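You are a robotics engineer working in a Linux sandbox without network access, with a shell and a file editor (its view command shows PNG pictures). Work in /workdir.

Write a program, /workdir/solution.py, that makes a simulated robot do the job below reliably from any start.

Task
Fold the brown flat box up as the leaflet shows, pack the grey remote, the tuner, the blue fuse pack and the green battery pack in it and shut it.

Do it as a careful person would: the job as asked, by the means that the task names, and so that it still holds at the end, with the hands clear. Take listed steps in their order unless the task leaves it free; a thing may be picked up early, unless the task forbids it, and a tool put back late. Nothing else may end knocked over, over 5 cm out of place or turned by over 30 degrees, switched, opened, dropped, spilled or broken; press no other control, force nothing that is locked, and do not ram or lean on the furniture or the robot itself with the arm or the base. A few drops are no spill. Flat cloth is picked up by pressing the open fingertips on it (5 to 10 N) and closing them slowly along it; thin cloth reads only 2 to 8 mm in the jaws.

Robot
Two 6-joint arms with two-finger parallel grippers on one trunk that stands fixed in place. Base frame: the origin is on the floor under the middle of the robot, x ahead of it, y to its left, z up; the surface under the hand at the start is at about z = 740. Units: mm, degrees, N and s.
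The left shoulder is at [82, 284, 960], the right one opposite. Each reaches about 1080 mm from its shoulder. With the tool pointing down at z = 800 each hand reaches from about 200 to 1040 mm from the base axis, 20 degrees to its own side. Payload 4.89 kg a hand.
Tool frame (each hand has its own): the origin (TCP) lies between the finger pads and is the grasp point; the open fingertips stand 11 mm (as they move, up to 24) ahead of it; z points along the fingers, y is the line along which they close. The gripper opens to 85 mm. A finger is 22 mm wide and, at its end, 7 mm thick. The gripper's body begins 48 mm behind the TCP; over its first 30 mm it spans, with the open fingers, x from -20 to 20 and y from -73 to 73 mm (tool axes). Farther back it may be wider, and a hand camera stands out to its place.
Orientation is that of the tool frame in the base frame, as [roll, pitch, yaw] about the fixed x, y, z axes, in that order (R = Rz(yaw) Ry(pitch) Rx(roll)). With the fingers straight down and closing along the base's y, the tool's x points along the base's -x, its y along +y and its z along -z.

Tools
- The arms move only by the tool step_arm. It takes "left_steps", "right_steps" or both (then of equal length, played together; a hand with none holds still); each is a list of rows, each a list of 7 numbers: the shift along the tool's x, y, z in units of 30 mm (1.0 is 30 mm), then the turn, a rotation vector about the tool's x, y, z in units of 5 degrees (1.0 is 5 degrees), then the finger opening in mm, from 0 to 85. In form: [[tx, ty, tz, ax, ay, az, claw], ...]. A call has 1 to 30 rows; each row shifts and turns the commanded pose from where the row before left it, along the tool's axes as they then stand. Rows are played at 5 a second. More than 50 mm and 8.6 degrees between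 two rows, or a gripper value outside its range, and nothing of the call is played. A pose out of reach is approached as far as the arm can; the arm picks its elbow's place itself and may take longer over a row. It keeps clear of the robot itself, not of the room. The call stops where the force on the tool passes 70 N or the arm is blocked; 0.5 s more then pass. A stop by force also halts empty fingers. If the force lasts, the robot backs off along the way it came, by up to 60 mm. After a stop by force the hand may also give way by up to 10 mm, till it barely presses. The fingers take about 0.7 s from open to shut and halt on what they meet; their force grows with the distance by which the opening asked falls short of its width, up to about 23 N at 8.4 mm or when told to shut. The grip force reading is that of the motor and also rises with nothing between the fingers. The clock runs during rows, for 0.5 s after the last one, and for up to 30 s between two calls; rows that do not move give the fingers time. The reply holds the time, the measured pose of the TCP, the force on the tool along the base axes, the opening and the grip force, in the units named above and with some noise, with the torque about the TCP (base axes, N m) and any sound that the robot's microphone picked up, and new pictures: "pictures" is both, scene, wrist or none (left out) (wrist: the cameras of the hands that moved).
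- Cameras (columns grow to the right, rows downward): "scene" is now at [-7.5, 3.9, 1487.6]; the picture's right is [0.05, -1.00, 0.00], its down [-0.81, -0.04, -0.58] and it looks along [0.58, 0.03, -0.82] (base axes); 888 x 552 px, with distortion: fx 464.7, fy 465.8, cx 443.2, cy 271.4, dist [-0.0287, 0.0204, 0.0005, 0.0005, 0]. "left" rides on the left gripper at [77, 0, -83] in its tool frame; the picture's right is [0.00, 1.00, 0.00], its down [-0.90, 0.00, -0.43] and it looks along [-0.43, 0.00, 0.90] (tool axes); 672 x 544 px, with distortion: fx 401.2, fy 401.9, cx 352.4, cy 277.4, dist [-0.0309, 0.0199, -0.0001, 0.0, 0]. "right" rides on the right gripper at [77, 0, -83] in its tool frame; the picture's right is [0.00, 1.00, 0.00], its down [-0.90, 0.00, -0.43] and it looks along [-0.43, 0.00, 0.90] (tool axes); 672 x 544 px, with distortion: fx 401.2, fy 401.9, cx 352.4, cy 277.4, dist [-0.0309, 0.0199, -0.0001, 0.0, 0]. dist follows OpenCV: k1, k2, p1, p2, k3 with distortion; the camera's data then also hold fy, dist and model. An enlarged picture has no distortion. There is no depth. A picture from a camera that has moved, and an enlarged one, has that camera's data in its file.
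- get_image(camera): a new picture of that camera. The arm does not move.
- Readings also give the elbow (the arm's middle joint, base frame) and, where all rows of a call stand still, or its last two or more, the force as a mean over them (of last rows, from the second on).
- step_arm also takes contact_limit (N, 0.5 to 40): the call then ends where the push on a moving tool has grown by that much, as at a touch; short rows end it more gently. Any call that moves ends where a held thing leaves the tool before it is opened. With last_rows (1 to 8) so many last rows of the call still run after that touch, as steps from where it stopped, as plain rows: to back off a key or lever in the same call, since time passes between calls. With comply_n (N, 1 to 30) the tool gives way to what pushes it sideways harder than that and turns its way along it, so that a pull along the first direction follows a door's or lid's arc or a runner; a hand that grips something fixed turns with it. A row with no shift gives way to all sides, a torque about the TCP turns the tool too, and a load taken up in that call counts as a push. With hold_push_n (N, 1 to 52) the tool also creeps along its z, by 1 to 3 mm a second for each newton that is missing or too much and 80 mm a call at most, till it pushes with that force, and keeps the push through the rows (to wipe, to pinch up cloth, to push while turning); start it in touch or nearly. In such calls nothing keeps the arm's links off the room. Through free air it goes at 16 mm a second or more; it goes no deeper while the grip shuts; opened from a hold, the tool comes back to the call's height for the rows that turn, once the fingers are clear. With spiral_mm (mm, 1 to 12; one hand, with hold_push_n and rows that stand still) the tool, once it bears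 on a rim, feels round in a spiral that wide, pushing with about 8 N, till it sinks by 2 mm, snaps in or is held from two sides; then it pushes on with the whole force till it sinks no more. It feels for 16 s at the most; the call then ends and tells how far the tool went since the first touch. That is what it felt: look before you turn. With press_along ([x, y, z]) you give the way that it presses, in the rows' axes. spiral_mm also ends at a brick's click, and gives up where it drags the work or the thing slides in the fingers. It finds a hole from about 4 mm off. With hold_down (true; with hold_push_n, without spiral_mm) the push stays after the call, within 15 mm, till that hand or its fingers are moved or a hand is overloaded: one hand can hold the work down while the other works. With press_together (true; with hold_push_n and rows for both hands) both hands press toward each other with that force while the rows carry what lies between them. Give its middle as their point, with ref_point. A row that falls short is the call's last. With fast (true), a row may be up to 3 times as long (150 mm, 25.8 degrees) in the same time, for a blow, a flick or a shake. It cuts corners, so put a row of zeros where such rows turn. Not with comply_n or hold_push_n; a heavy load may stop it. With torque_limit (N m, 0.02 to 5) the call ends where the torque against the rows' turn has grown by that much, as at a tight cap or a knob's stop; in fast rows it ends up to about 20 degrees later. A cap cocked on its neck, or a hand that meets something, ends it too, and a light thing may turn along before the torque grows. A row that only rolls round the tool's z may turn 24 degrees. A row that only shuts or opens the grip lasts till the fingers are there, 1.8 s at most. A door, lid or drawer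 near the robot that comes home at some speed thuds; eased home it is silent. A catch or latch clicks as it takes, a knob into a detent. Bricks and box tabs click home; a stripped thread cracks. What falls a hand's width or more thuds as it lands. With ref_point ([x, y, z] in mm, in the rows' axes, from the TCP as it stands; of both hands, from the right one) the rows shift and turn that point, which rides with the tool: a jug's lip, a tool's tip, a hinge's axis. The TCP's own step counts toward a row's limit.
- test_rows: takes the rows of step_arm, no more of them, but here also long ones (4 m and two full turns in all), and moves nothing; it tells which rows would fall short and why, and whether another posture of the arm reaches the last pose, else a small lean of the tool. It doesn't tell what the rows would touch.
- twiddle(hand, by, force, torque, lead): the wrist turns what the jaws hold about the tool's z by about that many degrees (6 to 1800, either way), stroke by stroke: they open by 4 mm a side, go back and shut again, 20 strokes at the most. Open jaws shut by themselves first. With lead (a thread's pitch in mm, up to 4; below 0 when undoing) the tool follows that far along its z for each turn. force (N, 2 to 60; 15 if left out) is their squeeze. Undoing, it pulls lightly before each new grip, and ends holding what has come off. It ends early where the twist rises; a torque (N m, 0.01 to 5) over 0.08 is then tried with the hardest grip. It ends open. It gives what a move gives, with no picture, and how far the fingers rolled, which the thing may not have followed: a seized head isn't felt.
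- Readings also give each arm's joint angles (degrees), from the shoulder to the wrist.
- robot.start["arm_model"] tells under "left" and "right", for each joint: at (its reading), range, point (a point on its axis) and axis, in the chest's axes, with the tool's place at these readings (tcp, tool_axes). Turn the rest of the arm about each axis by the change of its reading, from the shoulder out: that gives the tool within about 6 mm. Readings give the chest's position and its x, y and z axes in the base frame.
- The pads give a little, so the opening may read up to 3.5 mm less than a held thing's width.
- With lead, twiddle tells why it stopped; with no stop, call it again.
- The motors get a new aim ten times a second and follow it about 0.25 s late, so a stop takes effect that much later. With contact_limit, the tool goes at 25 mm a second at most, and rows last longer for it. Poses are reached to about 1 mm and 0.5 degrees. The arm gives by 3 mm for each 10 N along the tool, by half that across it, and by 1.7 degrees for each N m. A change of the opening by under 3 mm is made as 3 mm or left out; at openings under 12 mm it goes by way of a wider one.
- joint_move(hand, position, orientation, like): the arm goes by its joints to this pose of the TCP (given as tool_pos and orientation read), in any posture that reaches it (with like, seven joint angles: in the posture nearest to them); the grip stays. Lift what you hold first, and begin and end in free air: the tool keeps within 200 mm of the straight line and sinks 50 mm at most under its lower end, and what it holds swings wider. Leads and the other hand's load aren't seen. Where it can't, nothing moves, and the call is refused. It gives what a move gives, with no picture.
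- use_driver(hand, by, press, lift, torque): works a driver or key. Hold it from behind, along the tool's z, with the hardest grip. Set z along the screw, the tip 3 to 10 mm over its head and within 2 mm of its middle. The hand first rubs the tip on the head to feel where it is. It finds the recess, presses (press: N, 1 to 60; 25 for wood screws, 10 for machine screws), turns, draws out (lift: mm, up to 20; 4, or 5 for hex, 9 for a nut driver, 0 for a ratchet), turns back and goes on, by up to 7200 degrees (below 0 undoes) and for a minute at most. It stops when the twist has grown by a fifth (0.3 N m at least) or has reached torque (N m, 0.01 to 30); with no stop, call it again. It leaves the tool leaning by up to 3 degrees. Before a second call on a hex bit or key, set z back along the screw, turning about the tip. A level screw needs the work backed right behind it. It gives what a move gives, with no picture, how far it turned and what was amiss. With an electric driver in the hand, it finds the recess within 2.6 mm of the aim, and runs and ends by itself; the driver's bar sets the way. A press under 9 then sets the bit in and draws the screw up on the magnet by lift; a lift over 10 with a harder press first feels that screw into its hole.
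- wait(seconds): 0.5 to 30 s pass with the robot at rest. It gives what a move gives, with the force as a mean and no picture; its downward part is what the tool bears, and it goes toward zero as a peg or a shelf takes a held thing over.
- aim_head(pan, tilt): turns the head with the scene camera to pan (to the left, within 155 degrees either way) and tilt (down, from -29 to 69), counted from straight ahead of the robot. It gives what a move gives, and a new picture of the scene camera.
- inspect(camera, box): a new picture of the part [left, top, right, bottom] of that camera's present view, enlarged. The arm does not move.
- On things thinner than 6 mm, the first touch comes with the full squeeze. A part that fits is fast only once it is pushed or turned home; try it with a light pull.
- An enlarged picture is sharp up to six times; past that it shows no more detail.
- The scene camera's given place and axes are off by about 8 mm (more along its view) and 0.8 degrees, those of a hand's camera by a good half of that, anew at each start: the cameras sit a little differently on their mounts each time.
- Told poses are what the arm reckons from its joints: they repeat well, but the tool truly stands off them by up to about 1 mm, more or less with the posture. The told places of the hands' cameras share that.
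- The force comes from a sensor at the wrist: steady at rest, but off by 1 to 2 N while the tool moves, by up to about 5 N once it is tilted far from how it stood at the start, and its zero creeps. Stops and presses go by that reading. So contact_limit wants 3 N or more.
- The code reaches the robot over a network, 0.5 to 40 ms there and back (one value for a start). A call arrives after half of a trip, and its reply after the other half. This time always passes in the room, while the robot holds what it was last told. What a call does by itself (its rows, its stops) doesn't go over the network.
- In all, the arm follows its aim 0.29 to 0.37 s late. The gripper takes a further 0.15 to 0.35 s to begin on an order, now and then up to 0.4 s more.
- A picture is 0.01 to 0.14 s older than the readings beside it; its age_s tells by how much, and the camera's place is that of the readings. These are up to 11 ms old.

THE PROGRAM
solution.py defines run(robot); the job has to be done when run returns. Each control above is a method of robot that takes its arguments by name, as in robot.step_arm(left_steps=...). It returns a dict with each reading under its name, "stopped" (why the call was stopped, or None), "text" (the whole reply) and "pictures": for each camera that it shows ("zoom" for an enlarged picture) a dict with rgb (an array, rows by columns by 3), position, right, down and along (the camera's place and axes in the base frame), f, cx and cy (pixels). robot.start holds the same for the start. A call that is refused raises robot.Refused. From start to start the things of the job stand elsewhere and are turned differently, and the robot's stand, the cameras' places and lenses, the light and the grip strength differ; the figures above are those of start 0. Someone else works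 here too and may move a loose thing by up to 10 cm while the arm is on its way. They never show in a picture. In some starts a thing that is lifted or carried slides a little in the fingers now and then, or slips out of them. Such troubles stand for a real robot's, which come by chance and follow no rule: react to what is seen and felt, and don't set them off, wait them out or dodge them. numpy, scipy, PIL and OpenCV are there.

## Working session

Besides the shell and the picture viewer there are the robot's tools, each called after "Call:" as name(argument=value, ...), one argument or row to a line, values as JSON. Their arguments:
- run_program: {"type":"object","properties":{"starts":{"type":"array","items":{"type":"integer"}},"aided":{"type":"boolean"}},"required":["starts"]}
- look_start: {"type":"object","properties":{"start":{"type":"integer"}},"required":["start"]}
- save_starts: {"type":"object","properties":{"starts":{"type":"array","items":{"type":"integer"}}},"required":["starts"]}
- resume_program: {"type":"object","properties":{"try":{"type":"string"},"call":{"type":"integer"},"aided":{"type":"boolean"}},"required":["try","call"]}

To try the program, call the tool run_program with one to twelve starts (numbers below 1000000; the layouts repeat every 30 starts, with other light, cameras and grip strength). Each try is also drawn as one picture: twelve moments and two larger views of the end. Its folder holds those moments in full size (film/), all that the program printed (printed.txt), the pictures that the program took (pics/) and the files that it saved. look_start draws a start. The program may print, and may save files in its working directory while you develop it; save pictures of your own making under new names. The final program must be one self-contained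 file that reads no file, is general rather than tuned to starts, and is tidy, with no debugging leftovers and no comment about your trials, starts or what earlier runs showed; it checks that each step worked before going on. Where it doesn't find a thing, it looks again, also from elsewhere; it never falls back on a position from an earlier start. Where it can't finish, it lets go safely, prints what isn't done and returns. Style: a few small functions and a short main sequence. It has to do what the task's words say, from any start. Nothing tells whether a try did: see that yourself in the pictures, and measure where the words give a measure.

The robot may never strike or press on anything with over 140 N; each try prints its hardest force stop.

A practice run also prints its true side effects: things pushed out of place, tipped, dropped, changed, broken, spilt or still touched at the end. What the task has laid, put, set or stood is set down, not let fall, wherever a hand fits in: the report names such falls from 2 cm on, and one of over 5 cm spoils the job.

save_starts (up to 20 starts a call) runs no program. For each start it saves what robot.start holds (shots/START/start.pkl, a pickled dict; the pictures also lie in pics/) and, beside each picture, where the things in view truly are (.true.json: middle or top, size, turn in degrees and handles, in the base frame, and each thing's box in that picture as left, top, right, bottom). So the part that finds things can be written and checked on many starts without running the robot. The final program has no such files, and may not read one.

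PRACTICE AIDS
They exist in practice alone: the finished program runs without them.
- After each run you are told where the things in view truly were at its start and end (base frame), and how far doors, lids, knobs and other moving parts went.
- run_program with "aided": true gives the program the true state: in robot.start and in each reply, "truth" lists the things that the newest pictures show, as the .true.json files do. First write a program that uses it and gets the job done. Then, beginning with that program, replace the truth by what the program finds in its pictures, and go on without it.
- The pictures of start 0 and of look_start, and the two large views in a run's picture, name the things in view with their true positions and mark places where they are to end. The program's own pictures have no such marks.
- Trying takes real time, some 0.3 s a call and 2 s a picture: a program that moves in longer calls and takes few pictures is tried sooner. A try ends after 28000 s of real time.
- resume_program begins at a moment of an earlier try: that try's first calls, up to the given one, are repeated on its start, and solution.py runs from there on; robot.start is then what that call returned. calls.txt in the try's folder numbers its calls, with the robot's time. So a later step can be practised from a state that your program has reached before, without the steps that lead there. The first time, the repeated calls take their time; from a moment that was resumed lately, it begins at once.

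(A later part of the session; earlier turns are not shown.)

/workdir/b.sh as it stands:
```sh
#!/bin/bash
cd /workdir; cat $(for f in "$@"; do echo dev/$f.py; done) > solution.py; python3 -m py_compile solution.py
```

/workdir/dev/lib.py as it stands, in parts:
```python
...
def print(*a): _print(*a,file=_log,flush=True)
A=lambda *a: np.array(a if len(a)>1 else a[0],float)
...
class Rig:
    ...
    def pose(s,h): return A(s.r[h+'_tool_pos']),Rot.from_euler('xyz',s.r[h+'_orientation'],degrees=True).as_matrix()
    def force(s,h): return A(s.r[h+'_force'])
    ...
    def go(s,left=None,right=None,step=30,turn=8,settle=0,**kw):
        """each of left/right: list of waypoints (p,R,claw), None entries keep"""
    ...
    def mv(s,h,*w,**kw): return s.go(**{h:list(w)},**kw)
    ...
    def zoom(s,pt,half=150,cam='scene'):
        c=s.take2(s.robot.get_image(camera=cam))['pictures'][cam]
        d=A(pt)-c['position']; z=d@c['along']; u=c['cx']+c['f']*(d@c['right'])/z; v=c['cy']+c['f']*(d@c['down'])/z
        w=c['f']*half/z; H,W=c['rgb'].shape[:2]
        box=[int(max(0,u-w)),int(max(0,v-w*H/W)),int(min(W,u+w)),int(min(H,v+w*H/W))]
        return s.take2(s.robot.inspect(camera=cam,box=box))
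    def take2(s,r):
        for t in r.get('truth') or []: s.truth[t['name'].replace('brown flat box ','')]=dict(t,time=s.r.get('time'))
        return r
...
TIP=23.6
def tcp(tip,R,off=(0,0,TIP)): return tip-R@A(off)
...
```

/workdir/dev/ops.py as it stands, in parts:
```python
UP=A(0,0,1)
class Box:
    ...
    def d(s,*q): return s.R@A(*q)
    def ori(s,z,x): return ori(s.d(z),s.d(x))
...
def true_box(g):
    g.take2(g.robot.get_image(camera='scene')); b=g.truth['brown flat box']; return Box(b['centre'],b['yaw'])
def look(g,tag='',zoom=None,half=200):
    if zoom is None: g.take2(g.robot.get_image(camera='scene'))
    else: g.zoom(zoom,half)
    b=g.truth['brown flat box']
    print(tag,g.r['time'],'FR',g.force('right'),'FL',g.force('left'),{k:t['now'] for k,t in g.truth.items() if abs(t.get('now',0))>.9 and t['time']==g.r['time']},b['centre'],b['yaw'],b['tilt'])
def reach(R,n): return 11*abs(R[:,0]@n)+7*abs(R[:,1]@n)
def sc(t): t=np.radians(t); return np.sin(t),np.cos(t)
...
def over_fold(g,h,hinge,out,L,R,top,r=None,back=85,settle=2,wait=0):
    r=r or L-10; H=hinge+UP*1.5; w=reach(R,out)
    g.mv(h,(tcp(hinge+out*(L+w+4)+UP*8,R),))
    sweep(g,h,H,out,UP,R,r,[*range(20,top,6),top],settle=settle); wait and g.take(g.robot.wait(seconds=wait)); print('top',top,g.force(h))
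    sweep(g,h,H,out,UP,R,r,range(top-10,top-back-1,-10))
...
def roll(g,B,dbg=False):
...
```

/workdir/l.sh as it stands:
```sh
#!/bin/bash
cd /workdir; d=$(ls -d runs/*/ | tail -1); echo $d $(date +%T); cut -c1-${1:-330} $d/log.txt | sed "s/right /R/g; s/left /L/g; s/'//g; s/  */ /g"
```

```bash
cd /workdir; ls pics | head -40; ls runs/003_start0/pics | head -30; ls runs/014_start0; cat runs/014_start0/calls.txt | head -80 | cut -c1-150
```

```text
a.png
all0.png
all1.png
blank.png
leaf.png
000_left.json
000_left.png
000_right.json
000_right.png
000_scene.json
000_scene.png
001_scene.json
001_scene.png
002_zoom.json
002_zoom.png
003_zoom.json
003_zoom.png
004_zoom.json
004_zoom.png
005_zoom.json
005_zoom.png
006_zoom.json
006_zoom.png
007_zoom.json
007_zoom.png
008_zoom.json
008_zoom.png
009_zoom.json
009_zoom.png
calls.txt
film
film.png
log.txt
pics
printed.txt
solution.py
1 0.1 s get_image
2 3.5 s step_arm
3 4.6 s step_arm
4 6.9 s step_arm
5 9.1 s step_arm
6 10.5 s step_arm
7 13.0 s step_arm
8 17.2 s step_arm
9 18.5 s step_arm
10 19.6 s step_arm
11 25.4 s step_arm
12 40.9 s wait
13 43.2 s step_arm
14 45.6 s step_arm
15 45.6 s get_image
16 48.6 s step_arm
17 50.1 s step_arm
18 52.5 s step_arm
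19 56.8 s step_arm
20 58.1 s step_arm
21 59.1 s step_arm
22 65.0 s step_arm
23 80.5 s wait
24 82.8 s step_arm
25 84.2 s step_arm
26 84.2 s get_image
27 85.9 s step_arm
28 91.0 s step_arm
29 93.6 s step_arm
30 96.3 s step_arm
31 101.4 s step_arm
32 104.0 s step_arm
33 105.5 s step_arm
34 107.3 s step_arm
35 107.3 s get_image
36 110.4 s step_arm
37 112.8 s step_arm
38 115.1 s step_arm
39 117.4 s step_arm
40 117.4 s get_image
41 118.3 s step_arm
42 118.3 s get_image
43 119.4 s step_arm
44 119.4 s get_image
45 120.5 s step_arm
46 120.5 s get_image
47 120.5 s inspect
48 121.6 s step_arm
49 121.6 s get_image
50 121.6 s inspect
51 122.7 s step_arm
52 122.7 s get_image
53 123.8 s step_arm
54 123.8 s get_image
55 123.8 s inspect
56 124.9 s step_arm
57 124.9 s get_image
58 126.0 s step_arm
59 126.0 s get_image
```

View /workdir/pics/leaf.png

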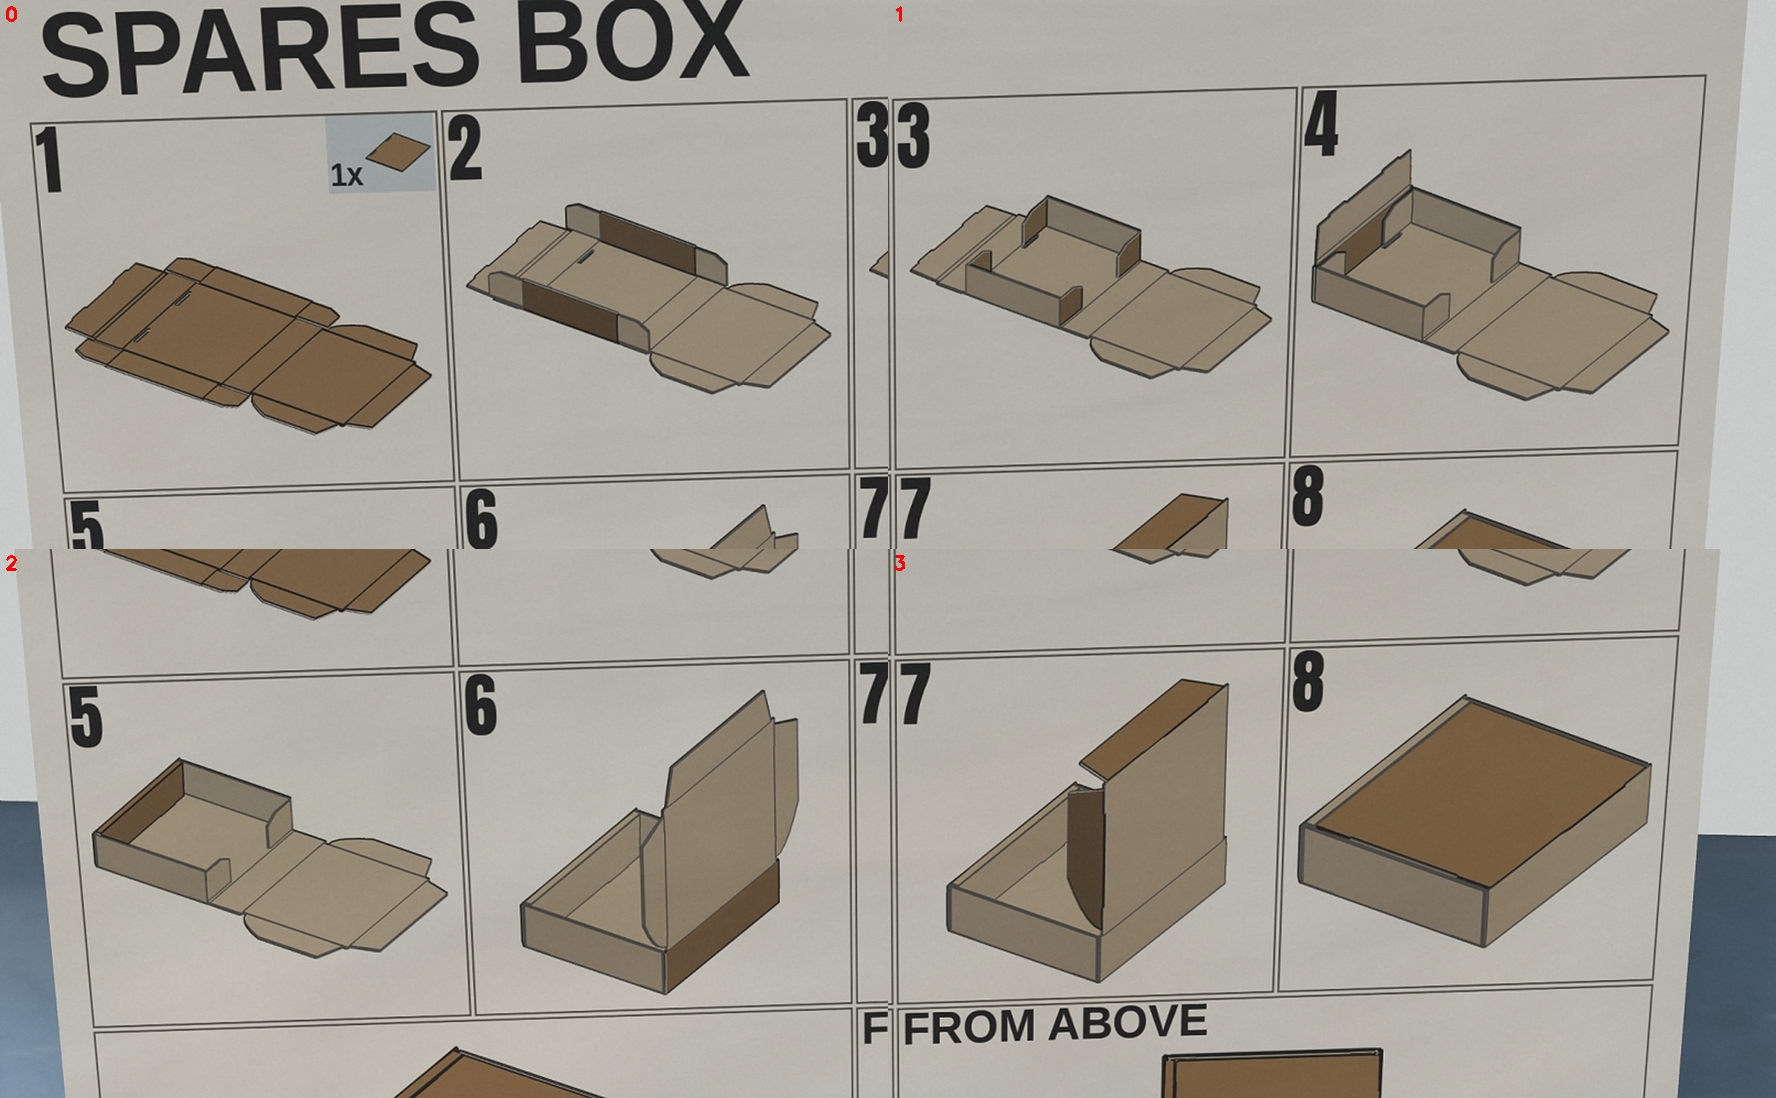

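View /workdir/pics/all0.png

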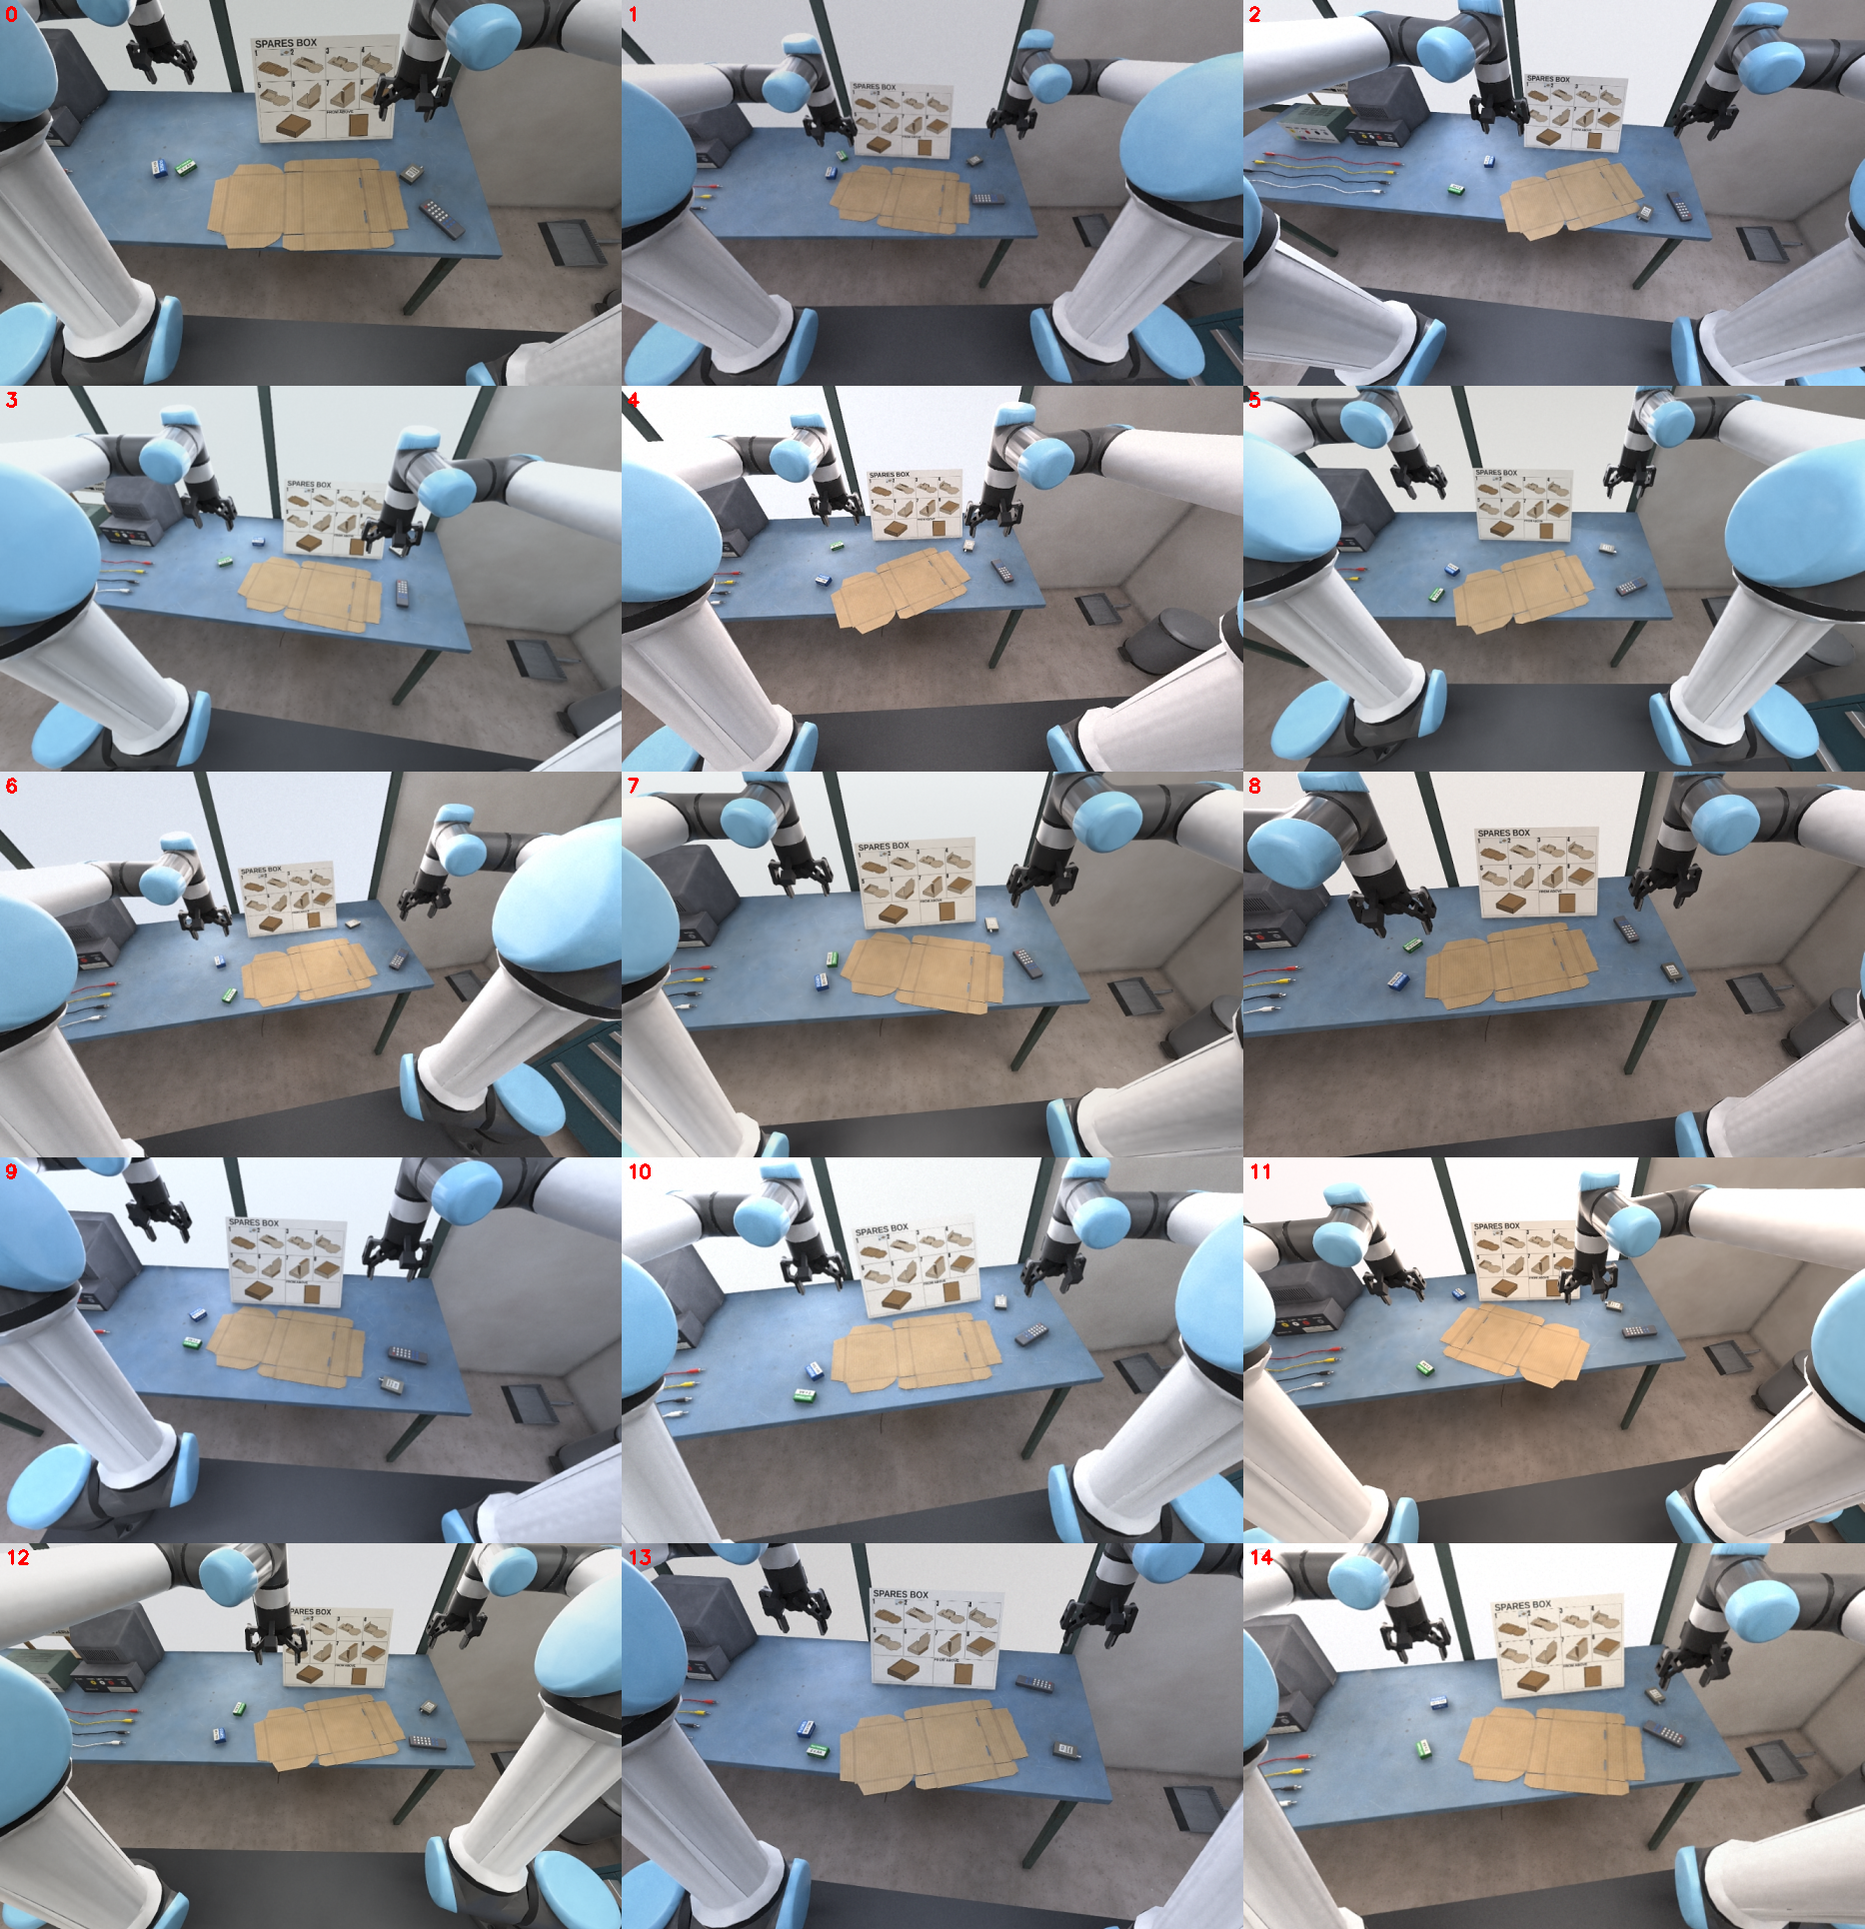

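```bash
cd /workdir; cut -c1-300 runs/013_start0/log.txt | sed "s/right /R/g; s/left /L/g; s/'//g; s/  */ /g"; echo; ./l.sh 260; ls dev
```

```text
card top 743.4
edge -0.43711145255083256 z 0.6000000000000227 f [ 4.1 2. -0.2] c 6.409486564037197
lifted [8.7 3.1 5.5]
top 158 [ 3.4 1.6 10.3]
side 45.6 FR [-7.6 0.4 34. ] FL [0.1 0.2 0.4] {Rfront ear: -18.5, Rside: 88.6, Rback ear: -18.5} [499.0, -30.0, 741.0] 4.0 0
card top 743.4
edge -0.19282436728984648 z 0.6000000000000227 f [-7.8 -0.6 2.2] c 5.370442248326905
lifted [-0.1 0.3 0.1]
top 158 [-0.6 0. 0.3]
side 84.2 FR [-2.9 0.9 35. ] FL [-0.1 0.1 -0.1] {Rfront ear: -18.4, Rside: 88.6, Rback ear: -18.4} [502.0, -30.0, 741.0] 4.0 0
back ears 107.3 FR [-1.1 1.7 -1.3] FL [-0.2 0.5 0. ] {Rfront ear: -18.4, Rside: 84.3, Rback ear: 75.5} [502.0, -31.0, 742.0] 4.0 0
front ears 137.0 FR [ 0.6 -0.5 -0.3] FL [-1.6 8.6 34.2] {Rfront ear: 50.7, Rside: 89.1, Rback ear: 75.5} [505.0, -12.0, 741.0] 11.0 0
card top 743.0
edge -2.537837501422832 z 0.6000000000000227 f [ 0.5 -0.1 0. ] c 4.699792983613587
lifted [ 0.3 -0.1 0.3]
front lifted 150.0 FR [0.3 0.9 0.3] FL [-1.6 6.5 34.5] {Rfront ear: 50.7, Rside: 89.1, Rback ear: 75.5} [505.0, -13.0, 741.0] 11.0 0
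raised 155.9 FR [-1. 0.4 -0.4] FL [-1.2 5.4 33.7] {Rfront ear: 50.7, Rside: 89.1, Rback ear: 75.5} [505.0, -13.0, 741.0] 11.0 0
90 158.4 FR [-1.8 1.3 0.1] FL [-1.4 5.4 34.7] {Rfront ear: 50.7, Rside: 89.1, Rback ear: 75.5} [505.0, -13.0, 741.0] 11.0 0
a105 w=44.9 gap=44.5 [] 161.1 FR [-0.9 1.2 0. ] FL [-1.2 5.3 34. ] {Rfront ear: 50.7, Rside: 89.1, Rback ear: 75.5} [505.0, -13.0, 741.0] 11.0 0
a120 w=40.9 gap=40.3 [] 163.7 FR [-0.4 0.7 -0.3] FL [-1.1 5.2 34.2] {Rfront ear: 50.7, Rside: 89.1, Rback ear: 75.5} [505.0, -13.0, 741.0] 11.0 0
a135 w=34.9 gap=34.4 [] 165.8 FR [ 0.4 1.1 -0.3] FL [-1.4 4.9 34. ] {Rfront ear: 50.7, Rside: 89.1, Rback ear: 75.5} [505.0, -13.0, 741.0] 11.0 0
a150 w=27.7 gap=27.5 [] 168.2 FR [-0.4 0.5 -0.1] FL [-1.4 4.9 34.1] {Rfront ear: 50.7, Rside: 89.1, Rback ear: 75.5} [505.0, -13.0, 741.0] 11.0 0
a160 w=22.3 gap=22.3 [] 170.5 FR [ 0.3 -0.3 0. ] FL [-1.3 5. 33.7] {Rfront ear: 50.7, Rside: 89.1, Rback ear: 75.5} [505.0, -13.0, 741.0] 11.0 0
a170 w=16.7 gap=16.4 [] 172.9 FR [0.2 0.5 0.1] FL [-1.1 4.8 33.8] {Rfront ear: 50.7, Rside: 89.1, Rback ear: 75.5} [505.0, -13.0, 741.0] 11.0 0
a180 w=8.0 gap=7.2 [] 175.0 FR [ 0.7 -0.1 0.4] FL [-1.5 4.7 33.8] {Rfront ear: 50.7, Rside: 89.1, Rback ear: 75.5} [505.0, -13.0, 741.0] 11.0 0
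rolled 178.6 FR [ 0.9 0.4 -0.6] FL [-1.1 4.3 34.3] {Rfront ear: 50.7, Rside: 89.1, Rback ear: 75.5} [505.0, -13.0, 741.0] 11.0 0

runs/014_start0/ 18:40:35
begin 117.4 FR [0.3 0.4 0. ] FL [-6.9 1.6 35.3] {Rfront ear: -18.4, Rback ear: 75.5, Rside: 84.3} [502.0, -31.0, 741.0] 4.0 0
-40 118.3 FR [-0.2 0.3 0.1] FL [-6.5 1.5 35.1] {Rfront ear: -18.4, Rback ear: 75.5, Rside: 84.3} [502.0, -31.0, 741.0] 4.0 0
-20 119.4 FR [ 0.4 1.1 -0.2] FL [-6.8 1.6 35.3] {Rfront ear: -11.9, Rback ear: 75.5, Rside: 84.3} [502.0, -31.0, 741.0] 4.0 0
0 120.5 FR [1.3 0.2 0.3] FL [-6.1 1.5 34.9] {Rfront ear: 3.6, Rback ear: 75.5, Rside: 89.6} [502.0, -31.0, 741.0] 4.0 0
20 121.6 FR [ 1.9 -0.3 0.5] FL [-6.2 1.5 35. ] {Rfront ear: 22.9, Rback ear: 75.5, Rside: 89.6} [502.0, -31.0, 741.0] 4.0 0
40 122.7 FR [2.2 0. 0.2] FL [-6. 1.1 35.2] {Rfront ear: 44.4, Rback ear: 75.5, Rside: 92.2} [502.0, -31.0, 741.0] 4.0 0
60 123.8 FR [ 3.4 -1.8 1.2] FL [-6.4 1.3 34.8] {Rfront ear: 65.2, Rback ear: 75.5, Rside: 92.1} [502.0, -31.0, 741.0] 4.0 0
80 124.9 FR [ 1.3 -0.9 0. ] FL [-6.1 1.2 34.9] {Rfront ear: 88.3, Rback ear: 75.5, Rside: 91.9} [503.0, -31.0, 741.0] 3.0 0
100 126.0 FR [0.5 0.1 0. ] FL [-5.7 1. 34.4] {Rfront ear: 110.1, Rback ear: 75.5, Rside: 91.7} [503.0, -31.0, 741.0] 3.0 0
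e1.py
e2.py
e3.py
e4.py
e5.py
lib.py
ops.py
```

```bash
cd /workdir; cat > dev/ops2.py <<'EOF'
STIFF=A(4.5,4.5,2.9)
def press(g,h,want,tries=3):
    """shift the aim of a hand that is in touch until the force on it is `want`"""
    for _ in range(tries):
        miss=want-g.force(h)
        if np.abs(miss).max()<3: break
        g.mv(h,(g.cmd[h][0]-miss/STIFF,),step=6,settle=1)
    print('press',h,g.force(h),'e',g.pose(h)[0]-g.cmd[h][0])
def hold(g,B,h,X,Y,R,N=48):
    p=tcp(B.p(X,Y,3),R); g.mv(h,(p+UP*8,R,0)); g.mv(h,(p-UP*7,),step=4,settle=1); press(g,h,UP*N)
def lift_hand(g,h,z=900):
    p=g.cmd[h][0]; q=g.pose(h)[0]; g.mv(h,(q+UP*6,),(A(q[0],q[1],max(z,q[2]+25)),))
def edge_lift(g,h,hinge,out,L,R,N=15,top=60,holder=None):
    w=reach(R,out); probe=tcp(hinge+out*max(0,L-60)+UP*3,R)
    g.mv(h,(probe+UP*75,R,0),(probe+UP*5,))
    if holder: press(g,holder,UP*48-out*N/2,2)
    g.mv(h,(probe-UP*2.5,),step=3,settle=1)
    z=g.pose(h)[0][2]-3; edge=tcp(hinge+out*(L+w),R); print('card top',z+3-TIP,g.force(h)); edge[2]=z+.6
    g.mv(h,(probe+UP*6,),(edge+out*7+UP*8,),(edge+out*7+UP*2,),(edge+out*7,),(edge+out*2,),(edge-out*2,),settle=1)
    for _ in range(4):
        f=g.force(h)@out
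        if f>N-2: break
        g.mv(h,(g.cmd[h][0]-out*min(3,(N-f)/3),),settle=1)
    f=g.force(h)@out; p0=g.pose(h)[0]; c=(p0-g.cmd[h][0])@out
    print('edge',round((p0-edge)@out,1),'z',round(p0[2]-z,1),'f',g.force(h),'c',round(c,1),'holder',holder and g.force(holder)); p0=edge+out*((p0-edge)@out)
    def at(t,c): s,k=sc(t); return p0+out*((L-c)*k-L)+UP*(L-c)*s
    g.mv(h,*[(at(t,c*min(1,(110-t)/65)),) for t in [*range(3,30,3),*range(30,top+1,5)]]); print('lifted',g.force(h))
    g.mv(h,(at(top,-8),),(at(top,-8)+out*(L*(1-sc(top)[1])+8),))
def ear_pose(B,sx,sy,R,t):
    r=np.interp(t,[10,100],[43,32]); z=np.interp(t,[10,100],[7,20])
    s,k=sc(t); e=B.d(-sx*s,sy*k,0); n=B.d(sx*k,sy*s,0)
    return (tcp(B.p(sx*101.5,sy*83.2,z)+e*r+n*(1.5+reach(R,n)),R),R,0)
def fold_ear(g,B,h,sx,sy,R,top=150):
    P=ear_pose(B,sx,sy,R,-40); g.mv(h,(P[0]+UP*65,R,0),P)
    g.mv(h,*[ear_pose(B,sx,sy,R,t) for t in [*range(-40,top,10),top]],settle=2); print('ear',sx,sy,g.force(h))
    P=[ear_pose(B,sx,sy,R,t) for t in range(top,40,-15)]; g.mv(h,*P,(P[-1][0]+UP*60,))
EOF
cat > dev/e6.py <<'EOF'
def run(robot):
    g=Rig(robot); B=true_box(g); F,L=B.F,B.L
    RL=B.ori([0,-0.45,-1],[0,1,0]); RH=B.ori([0,0.45,-1],[0,-1,0]); RV=B.ori([0,0,-1],[-1,0,0])
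    g.go(**{F:(tcp(B.p(0,-40,60),RH),RH,0),L:(tcp(B.p(100,30,100),RV),RV,0)})
    hold(g,B,F,0,-40,RH)
    for sx,w in ((1,15),(-1,15)):
        H=B.p(sx*101.5,20,0); o=B.d(sx,0,0)
        edge_lift(g,L,H,o,48,RV,holder=F); over_fold(g,L,H,o,48,RV,158,wait=w); lift_hand(g,L,860); look(g,'side')
    for sx in (-1,1): fold_ear(g,B,L,sx,1,RV)
    lift_hand(g,L); lift_hand(g,F); look(g,'back ears')
    g.go(**{F:(tcp(B.p(120,-130,120),RV),RV,0),L:(tcp(B.p(0,40,120),RL),RL,0)})
    hold(g,B,L,0,40,RL); B=true_box(g)
    for sx in (1,-1): fold_ear(g,B,F,sx,-1,RV)
    lift_hand(g,F); look(g,'front ears',B.p(0,-30,20))
    edge_lift(g,F,B.p(0,-86.5,0),B.d(0,-1,0),99.5,B.ori([0,0,-1],[0,-1,0]),N=12,top=55,holder=L); look(g,'front lifted',B.p(0,-80,20))
    B=true_box(g); roll(g,B,True)
    g.mv(F,(None,None,30),settle=2); lift_hand(g,F); look(g,'rolled',B.p(0,-30,20))
EOF
./b.sh lib ops ops2 e6
```

```text
(no output)
```

Call:
run_program(
  starts=[0],
  aided=true,
)

```text
start 0: the program ran to its end; ended at 191 s after 102 calls; force stops 0; side effects: flat box is still touched; picture: runs/015_start0/film.png
truly, at the start (base frame, mm): brown flat box middle [499.0, -30.0, 741.0], turned 4.0 degrees; grey remote middle [445.0, -311.0, 749.0], turned -52.0 degrees; brown flat box inside top [499.0, -28.0, 743.0], turned 4.0 degrees; tuner middle [598.0, -258.0, 748.0], turned -133.0 degrees; blue fuse pack middle [585.0, 486.0, 751.0], turned -156.0 degrees; green battery pack middle [593.0, 410.0, 749.0], turned -44.0 degrees; brown flat box wall top middle [509.0, -168.0, 741.0], turned to -0.0 degrees (shut 90.0, open 0.0); brown flat box inner wall middle [511.0, -194.0, 741.0], turned to -0.0 degrees (shut 90.0, open 0.0); brown flat box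 front wall middle [507.0, -140.0, 741.0], turned to -0.0 degrees (shut 90.0, open 0.0); brown flat box right front ear middle [632.0, -133.0, 741.0], turned to -0.0 degrees (shut 90.0, open 0.0); brown flat box left front ear middle [382.0, -151.0, 741.0], turned to -0.0 degrees (shut 90.0, open 0.0); brown flat box right side middle [624.0, -20.0, 741.0], turned to 0.0 degrees (shut 90.0, open 0.0); brown flat box right lid wing middle [598.0, 198.0, 741.0], turned to 0.0 degrees (shut 90.0, open 0.0); brown flat box lid flap middle [475.0, 287.0, 741.0], turned to 0.0 degrees (shut 90.0, open 0.0); brown flat box left side middle [373.0, -39.0, 741.0], turned to 0.0 degrees (shut 90.0, open 0.0); brown flat box back wall middle [491.0, 81.0, 741.0], turned to -0.0 degrees (shut 90.0, open 0.0)
truly, at the end (base frame, mm): brown flat box middle [499.0, -30.0, 741.0], turned 4.0 degrees; grey remote middle [443.0, -312.0, 749.0], turned -52.0 degrees; brown flat box inside top [498.0, -29.0, 743.0], turned 4.0 degrees; tuner middle [598.0, -258.0, 748.0], turned -133.0 degrees; blue fuse pack middle [585.0, 486.0, 751.0], turned -156.0 degrees; green battery pack middle [593.0, 410.0, 749.0], turned -44.0 degrees; brown flat box back wall middle [491.0, 80.0, 742.0], turned to 0.0 degrees (shut 90.0, open 0.0); brown flat box left back ear middle [415.0, 54.0, 768.0], turned to 76.7 degrees (shut 90.0, open 0.0); brown flat box left side middle [395.0, -37.0, 766.0], turned to 85.2 degrees (shut 90.0, open 0.0); brown flat box right side middle [624.0, -22.0, 742.0], turned to 0.0 degrees (shut 90.0, open 0.0); brown flat box right back ear middle [616.0, 88.0, 742.0], turned to 0.0 degrees (shut 90.0, open 0.0); brown flat box left front ear middle [430.0, -125.0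, 768.0], turned to 76.7 degrees (shut 90.0, open 0.0); brown flat box front wall middle [506.0, -141.0, 742.0], turned to 0.5 degrees (shut 90.0, open 0.0); brown flat box wall top middle [508.0, -168.0, 742.0], turned to 0.8 degrees (shut 90.0, open 0.0); brown flat box lid middle [484.0, 185.0, 742.0], turned to -0.0 degrees (shut 90.0, open 0.0); brown flat box inner wall middle [510.0, -195.0, 742.0], turned to -1.3 degrees (shut 90.0, open 0.0)
truly, parts that move: brown flat box wall top turns from 90 (shut) to 0 (open) degrees: -0 at the start, -0 to 0.8 on the way, 0.8 at the end; brown flat box inner wall turns from 90 (shut) to 0 (open) degrees: -0 at the start, -1.3 to -0 on the way, -1.3 at the end; brown flat box front wall turns from 90 (shut) to 0 (open) degrees: -0 at the start, -0 to 0.5 on the way, 0.5 at the end; brown flat box right front ear turns from 90 (shut) to 0 (open) degrees: -0 at the start, -0 to -0 on the way, 0 at the end; brown flat box left front ear turns from 90 (shut) to 0 (open) degrees: -0 at the start, -57.3 to 147.4 on the way, 76.7 at the end; brown flat box right side turns from 90 (shut) to 0 (open) degrees: 0 at the start, 0 to 0 on the way, 0 at the end; brown flat box right lid wing turns from 90 (shut) to 0 (open) degrees: 0 at the start, 0 to 0 on the way, 0 at the end; brown flat box lid flap turns from 90 (shut) to 0 (open) degrees: 0 at the start, 0 to 0 on the way, 0 at the end
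```

```bash
cd /workdir; ./l.sh 330
```

```text
runs/015_start0/ 18:50:19
press R[-2.1 1.2 47.2] e [ 2.8 -0.2 19.2]
press R[-7. -2.2 48.7] e [ 1.9 -0.5 19.2]
card top 743.1999999999999 [-0.5 0.3 3.2]
edge -14.0 z 2.8 f [2.1 0.1 3.6] c 0.0 holder [-7. -1.8 48.6]
lifted [ 0.2 0.1 -0.1]
top 158 [0. 0. 0.5]
side 51.3 FR [-6. -1.9 48.3] FL [-0.4 0. -0.1] {} [499.0, -30.0, 741.0] 4.0 0
press R[ 4.3 -0.7 46.3] e [ 5.9 -0.2 19.6]
card top 743.0 [-0.6 1.7 7. ]
edge -0.3 z 0.8 f [-13.4 -1.5 2.5] c 4.7 holder [ 4.8 -0.9 45.7]
lifted [-12.1 2.1 10.4]
top 158 [-6.8 1.4 6.5]
side 92.4 FR [ 4.4 -0.9 46. ] FL [-0.4 0.3 -0.3] {Lfront ear: -31.4, Lside: 92.0, Lback ear: -31.4} [500.0, -29.0, 741.0] 4.0 0
ear -1 1 [0.6 0.8 0.6]
ear 1 1 [-0.4 0.5 0. ]
back ears 116.0 FR [-1.4 0.7 -0.7] FL [ 0.1 0.3 -0.1] {Lfront ear: -31.4, Lside: 85.2} [498.0, -30.0, 742.0] 4.0 0
press L[-3. -0.4 48.3] e [ 3. 0.8 19.1]
ear 1 -1 [0. 0.5 0.2]
ear -1 -1 [1.2 0.3 0. ]
front ears 148.8 FR [0.3 0.2 0.1] FL [-2.6 -0.1 48.6] {Lfront ear: 76.8, Lside: 85.2, Lback ear: 76.8} [498.0, -30.0, 741.0] 4.0 0
press L[-1.1 5.7 48.2] e [ 3.7 2. 18.9]
card top 743.0 [ 0. -0.1 10. ]
edge 0.8 z 0.3 f [ 1.7 -12.4 2.1] c 4.2 holder [-1.3 5.8 48.5]
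lifted [0.5 0. 0.4]
front lifted 163.5 FR [0.1 0.5 0.4] FL [-1.2 6.2 48.4] {inner wall: -1.3, Lfront ear: 76.7, Lside: 85.2, Lback ear: 76.7} [498.0, -30.0, 741.0] 4.0 0
raised 169.7 FR [-0.8 1.2 -0.9] FL [-0.9 4.8 48. ] {inner wall: -1.3, Lfront ear: 76.7, Lside: 85.2, Lback ear: 76.7} [499.0, -30.0, 741.0] 4.0 0
90 172.2 FR [-0.6 1.4 0.2] FL [-1.1 5. 47.7] {inner wall: -1.3, Lfront ear: 76.7, Lside: 85.2, Lback ear: 76.7} [499.0, -30.0, 741.0] 4.0 0
a105 w=44.9 gap=46.8 [] 174.2 FR [-0.7 0.8 -0.2] FL [-1.1 4.9 47.9] {inner wall: -1.3, Lfront ear: 76.7, Lside: 85.2, Lback ear: 76.7} [499.0, -30.0, 741.0] 4.0 0
a120 w=40.9 gap=40.9 [] 176.3 FR [-0.8 0.4 0. ] FL [-1.1 5. 48.4] {inner wall: -1.3, Lfront ear: 76.7, Lside: 85.2, Lback ear: 76.7} [499.0, -30.0, 741.0] 4.0 0
a135 w=34.9 gap=34.7 [] 178.8 FR [-0.2 0.4 0.1] FL [-1.4 4.9 48.3] {inner wall: -1.3, Lfront ear: 76.7, Lside: 85.2, Lback ear: 76.7} [499.0, -30.0, 741.0] 4.0 0
a150 w=27.7 gap=27.5 [] 181.0 FR [-0.5 0.5 0.1] FL [-1. 4.9 48. ] {inner wall: -1.3, Lfront ear: 76.7, Lside: 85.2, Lback ear: 76.7} [499.0, -30.0, 741.0] 4.0 0
a160 w=22.3 gap=22.9 [] 183.1 FR [ 0.5 0.4 -0.1] FL [-0.7 4.5 48.2] {inner wall: -1.3, Lfront ear: 76.7, Lside: 85.2, Lback ear: 76.7} [499.0, -30.0, 741.0] 4.0 0
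a170 w=16.7 gap=16.7 [] 185.5 FR [0.5 0.7 0.1] FL [-0.9 4.7 48.2] {inner wall: -1.3, Lfront ear: 76.7, Lside: 85.2, Lback ear: 76.7} [499.0, -30.0, 741.0] 4.0 0
a180 w=8.0 gap=7.2 [] 187.6 FR [0.3 0.3 0.6] FL [-1. 4.4 47.9] {inner wall: -1.3, Lfront ear: 76.7, Lside: 85.2, Lback ear: 76.7} [499.0, -30.0, 741.0] 4.0 0
rolled 191.0 FR [ 0.3 0. -0.1] FL [-0.9 4.6 47.7] {inner wall: -1.3, Lfront ear: 76.7, Lside: 85.2, Lback ear: 76.7} [499.0, -30.0, 741.0] 4.0 0
```

```bash
cd /workdir; sed -n '1,22p;60,80p' runs/015_start0/calls.txt | tr '\n' ';'; ls runs/015_start0/pics | grep png | tr '\n' ' '
```

```text
1 0.1 s get_image;2 3.5 s step_arm;3 4.6 s step_arm;4 6.3 s step_arm;5 7.5 s step_arm;6 8.6 s step_arm;7 10.1 s step_arm;8 11.1 s step_arm;9 12.6 s step_arm;10 15.1 s step_arm;11 16.1 s step_arm;12 17.2 s step_arm;13 18.2 s step_arm;14 19.3 s step_arm;15 24.1 s step_arm;16 25.4 s step_arm;17 26.4 s step_arm;18 32.3 s step_arm;19 47.8 s wait;20 50.1 s step_arm;21 51.3 s step_arm;22 51.3 s get_image;60 148.8 s get_image;61 148.8 s inspect;62 152.5 s step_arm;63 153.6 s step_arm;64 155.1 s step_arm;65 157.5 s step_arm;66 158.6 s step_arm;67 162.3 s step_arm;68 163.5 s step_arm;69 163.5 s get_image;70 163.6 s inspect;71 163.6 s get_image;72 169.7 s step_arm;73 169.7 s get_image;74 169.7 s inspect;75 172.2 s step_arm;76 172.2 s get_image;77 172.2 s inspect;78 173.3 s step_arm;79 174.2 s step_arm;80 174.2 s get_image;000_left.png 000_right.png 000_scene.png 001_scene.png 028_scene.png 046_scene.png 058_scene.png 066_scene.png 076_scene.png 077_zoom.png 086_scene.png 087_zoom.png 088_scene.png 090_scene.png 091_zoom.png 093_scene.png 094_zoom.png 097_scene.png 100_scene.png 103_scene.png 106_scene.png 109_scene.png 112_scene.png 115_scene.png 118_scene.png 119_zoom.png 
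```

```bash
cd /workdir; cat > dev/e7.py <<'EOF'
def run(robot):
    g=Rig(robot); B=true_box(g); F,L=B.F,B.L
    out=B.d(0,-1,0); p,R=g.pose(F); g.cmd[F]=(p-out*4.2,R,0); p0=p.copy()
    g.zoom(p0-UP*20,50)
    for i in range(10):
        g.mv(F,(g.cmd[F][0]+UP*2,),settle=1)
        g.take2(g.robot.get_image(camera='scene'))
        print(i,B.R.T@(g.pose(F)[0]-p0),B.R.T@g.force(F),[g.truth[k]['now'] for k in ('front wall','wall top','inner wall')])
        if i in(2,5): g.zoom(p0-UP*20,50)
EOF
./b.sh lib ops ops2 e7
```

```text
(no output)
```

Call:
resume_program(
  try="015_start0",
  call=66,
  aided=true,
)

```text
start 0: the program ran to its end; ended at 170 s after 27 calls; force stops 0; side effects: flat box is still touched; flat box inner is still touched; picture: runs/016_start0/film.png
truly, at the start (base frame, mm): brown flat box middle [499.0, -30.0, 741.0], turned 4.0 degrees; grey remote middle [445.0, -311.0, 749.0], turned -52.0 degrees; brown flat box inside top [499.0, -28.0, 743.0], turned 4.0 degrees; tuner middle [598.0, -258.0, 748.0], turned -133.0 degrees; blue fuse pack middle [585.0, 486.0, 751.0], turned -156.0 degrees; green battery pack middle [593.0, 410.0, 749.0], turned -44.0 degrees; brown flat box wall top middle [509.0, -168.0, 741.0], turned to -0.0 degrees (shut 90.0, open 0.0); brown flat box inner wall middle [511.0, -194.0, 741.0], turned to -0.0 degrees (shut 90.0, open 0.0); brown flat box front wall middle [507.0, -140.0, 741.0], turned to -0.0 degrees (shut 90.0, open 0.0); brown flat box right front ear middle [632.0, -133.0, 741.0], turned to -0.0 degrees (shut 90.0, open 0.0); brown flat box left front ear middle [382.0, -151.0, 741.0], turned to -0.0 degrees (shut 90.0, open 0.0); brown flat box right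 side middle [624.0, -20.0, 741.0], turned to 0.0 degrees (shut 90.0, open 0.0); brown flat box right lid wing middle [598.0, 198.0, 741.0], turned to 0.0 degrees (shut 90.0, open 0.0); brown flat box lid flap middle [475.0, 287.0, 741.0], turned to 0.0 degrees (shut 90.0, open 0.0); brown flat box left side middle [373.0, -39.0, 741.0], turned to 0.0 degrees (shut 90.0, open 0.0); brown flat box back wall middle [491.0, 81.0, 741.0], turned to -0.0 degrees (shut 90.0, open 0.0)
truly, at the end (base frame, mm): brown flat box middle [498.0, -30.0, 741.0], turned 4.0 degrees; grey remote middle [445.0, -311.0, 749.0], turned -52.0 degrees; brown flat box inside top [498.0, -28.0, 743.0], turned 4.0 degrees; tuner middle [598.0, -258.0, 748.0], turned -133.0 degrees; blue fuse pack middle [585.0, 486.0, 751.0], turned -156.0 degrees; green battery pack middle [593.0, 410.0, 749.0], turned -44.0 degrees; brown flat box inner wall middle [510.0, -193.0, 755.0], turned to 4.0 degrees (shut 90.0, open 0.0); brown flat box back wall middle [491.0, 81.0, 741.0], turned to 0.0 degrees (shut 90.0, open 0.0); brown flat box wall top middle [508.0, -167.0, 748.0], turned to 4.6 degrees (shut 90.0, open 0.0); brown flat box left back ear middle [415.0, 54.0, 768.0], turned to 76.7 degrees (shut 90.0, open 0.0); brown flat box front wall middle [506.0, -140.0, 744.0], turned to 6.8 degrees (shut 90.0, open 0.0); brown flat box left side middle [395.0, -37.0, 766.0], turned to 85.2 degrees (shut 90.0, open 0.0); brown flat box left front ear middle [430.0, -125.0, 768.0], turned to 76.8 degrees (shut 90.0, open 0.0); brown flat box right side middle [624.0, -21.0, 742.0], turned to 0.0 degrees (shut 90.0, open 0.0); brown flat box right back ear middle [616.0, 88.0, 742.0], turned to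 0.0 degrees (shut 90.0, open 0.0); brown flat box right front ear middle [631.0, -134.0, 742.0], turned to 0.0 degrees (shut 90.0, open 0.0)
truly, parts that move: brown flat box wall top turns from 90 (shut) to 0 (open) degrees: -0 at the start, -0 to 4.6 on the way, 4.6 at the end; brown flat box inner wall turns from 90 (shut) to 0 (open) degrees: -0 at the start, -0 to 4 on the way, 4 at the end; brown flat box front wall turns from 90 (shut) to 0 (open) degrees: -0 at the start, -0 to 6.8 on the way, 6.8 at the end; brown flat box right front ear turns from 90 (shut) to 0 (open) degrees: -0 at the start, -0 to -0 on the way, 0 at the end; brown flat box left front ear turns from 90 (shut) to 0 (open) degrees: -0 at the start, -57.3 to 147.4 on the way, 76.8 at the end; brown flat box right side turns from 90 (shut) to 0 (open) degrees: 0 at the start, 0 to 0 on the way, 0 at the end; brown flat box right lid wing turns from 90 (shut) to 0 (open) degrees: 0 at the start, 0 to 0 on the way, 0 at the end; brown flat box lid flap turns from 90 (shut) to 0 (open) degrees: 0 at the start, 0 to 0 on the way, 0 at the end
```

```bash
cd /workdir; ./l.sh 330; ls runs/016*/pics | grep zoom.png
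```

```text
runs/016_start0/ 18:55:48
0 [0.1 0.2 1. ] [ 1. -12.3 0. ] [0.6, 0.1, -0.0]
1 [0.2 0.2 2.1] [ 1.3 -12.1 -0.1] [1.1, 0.4, 0.2]
2 [0.1 0.5 4.5] [ 1. -12.3 -0.4] [1.9, 1.0, 0.8]
3 [0.1 0.5 7.3] [ 1. -12.3 0.2] [2.7, 1.7, 1.4]
4 [-0.1 0.7 8.6] [ 1.2 -11.9 0. ] [2.9, 2.3, 1.9]
5 [ 0.2 0.9 10.8] [ 1.6 -9.3 -0.3] [3.9, 2.6, 2.2]
6 [ 0.1 1.3 13. ] [ 1.7 -8.7 -0.4] [4.6, 3.3, 2.8]
7 [-0.1 1.5 14.3] [ 1.3 -8.6 0.1] [5.0, 3.8, 3.3]
8 [-0.1 1.6 17.4] [ 1. -8.9 0.1] [5.9, 4.6, 4.0]
9 [ 0.2 2. 18.9] [ 1.3 -6.8 -0.6] [6.8, 4.6, 4.0]
090_zoom.png
098_zoom.png
106_zoom.png
```

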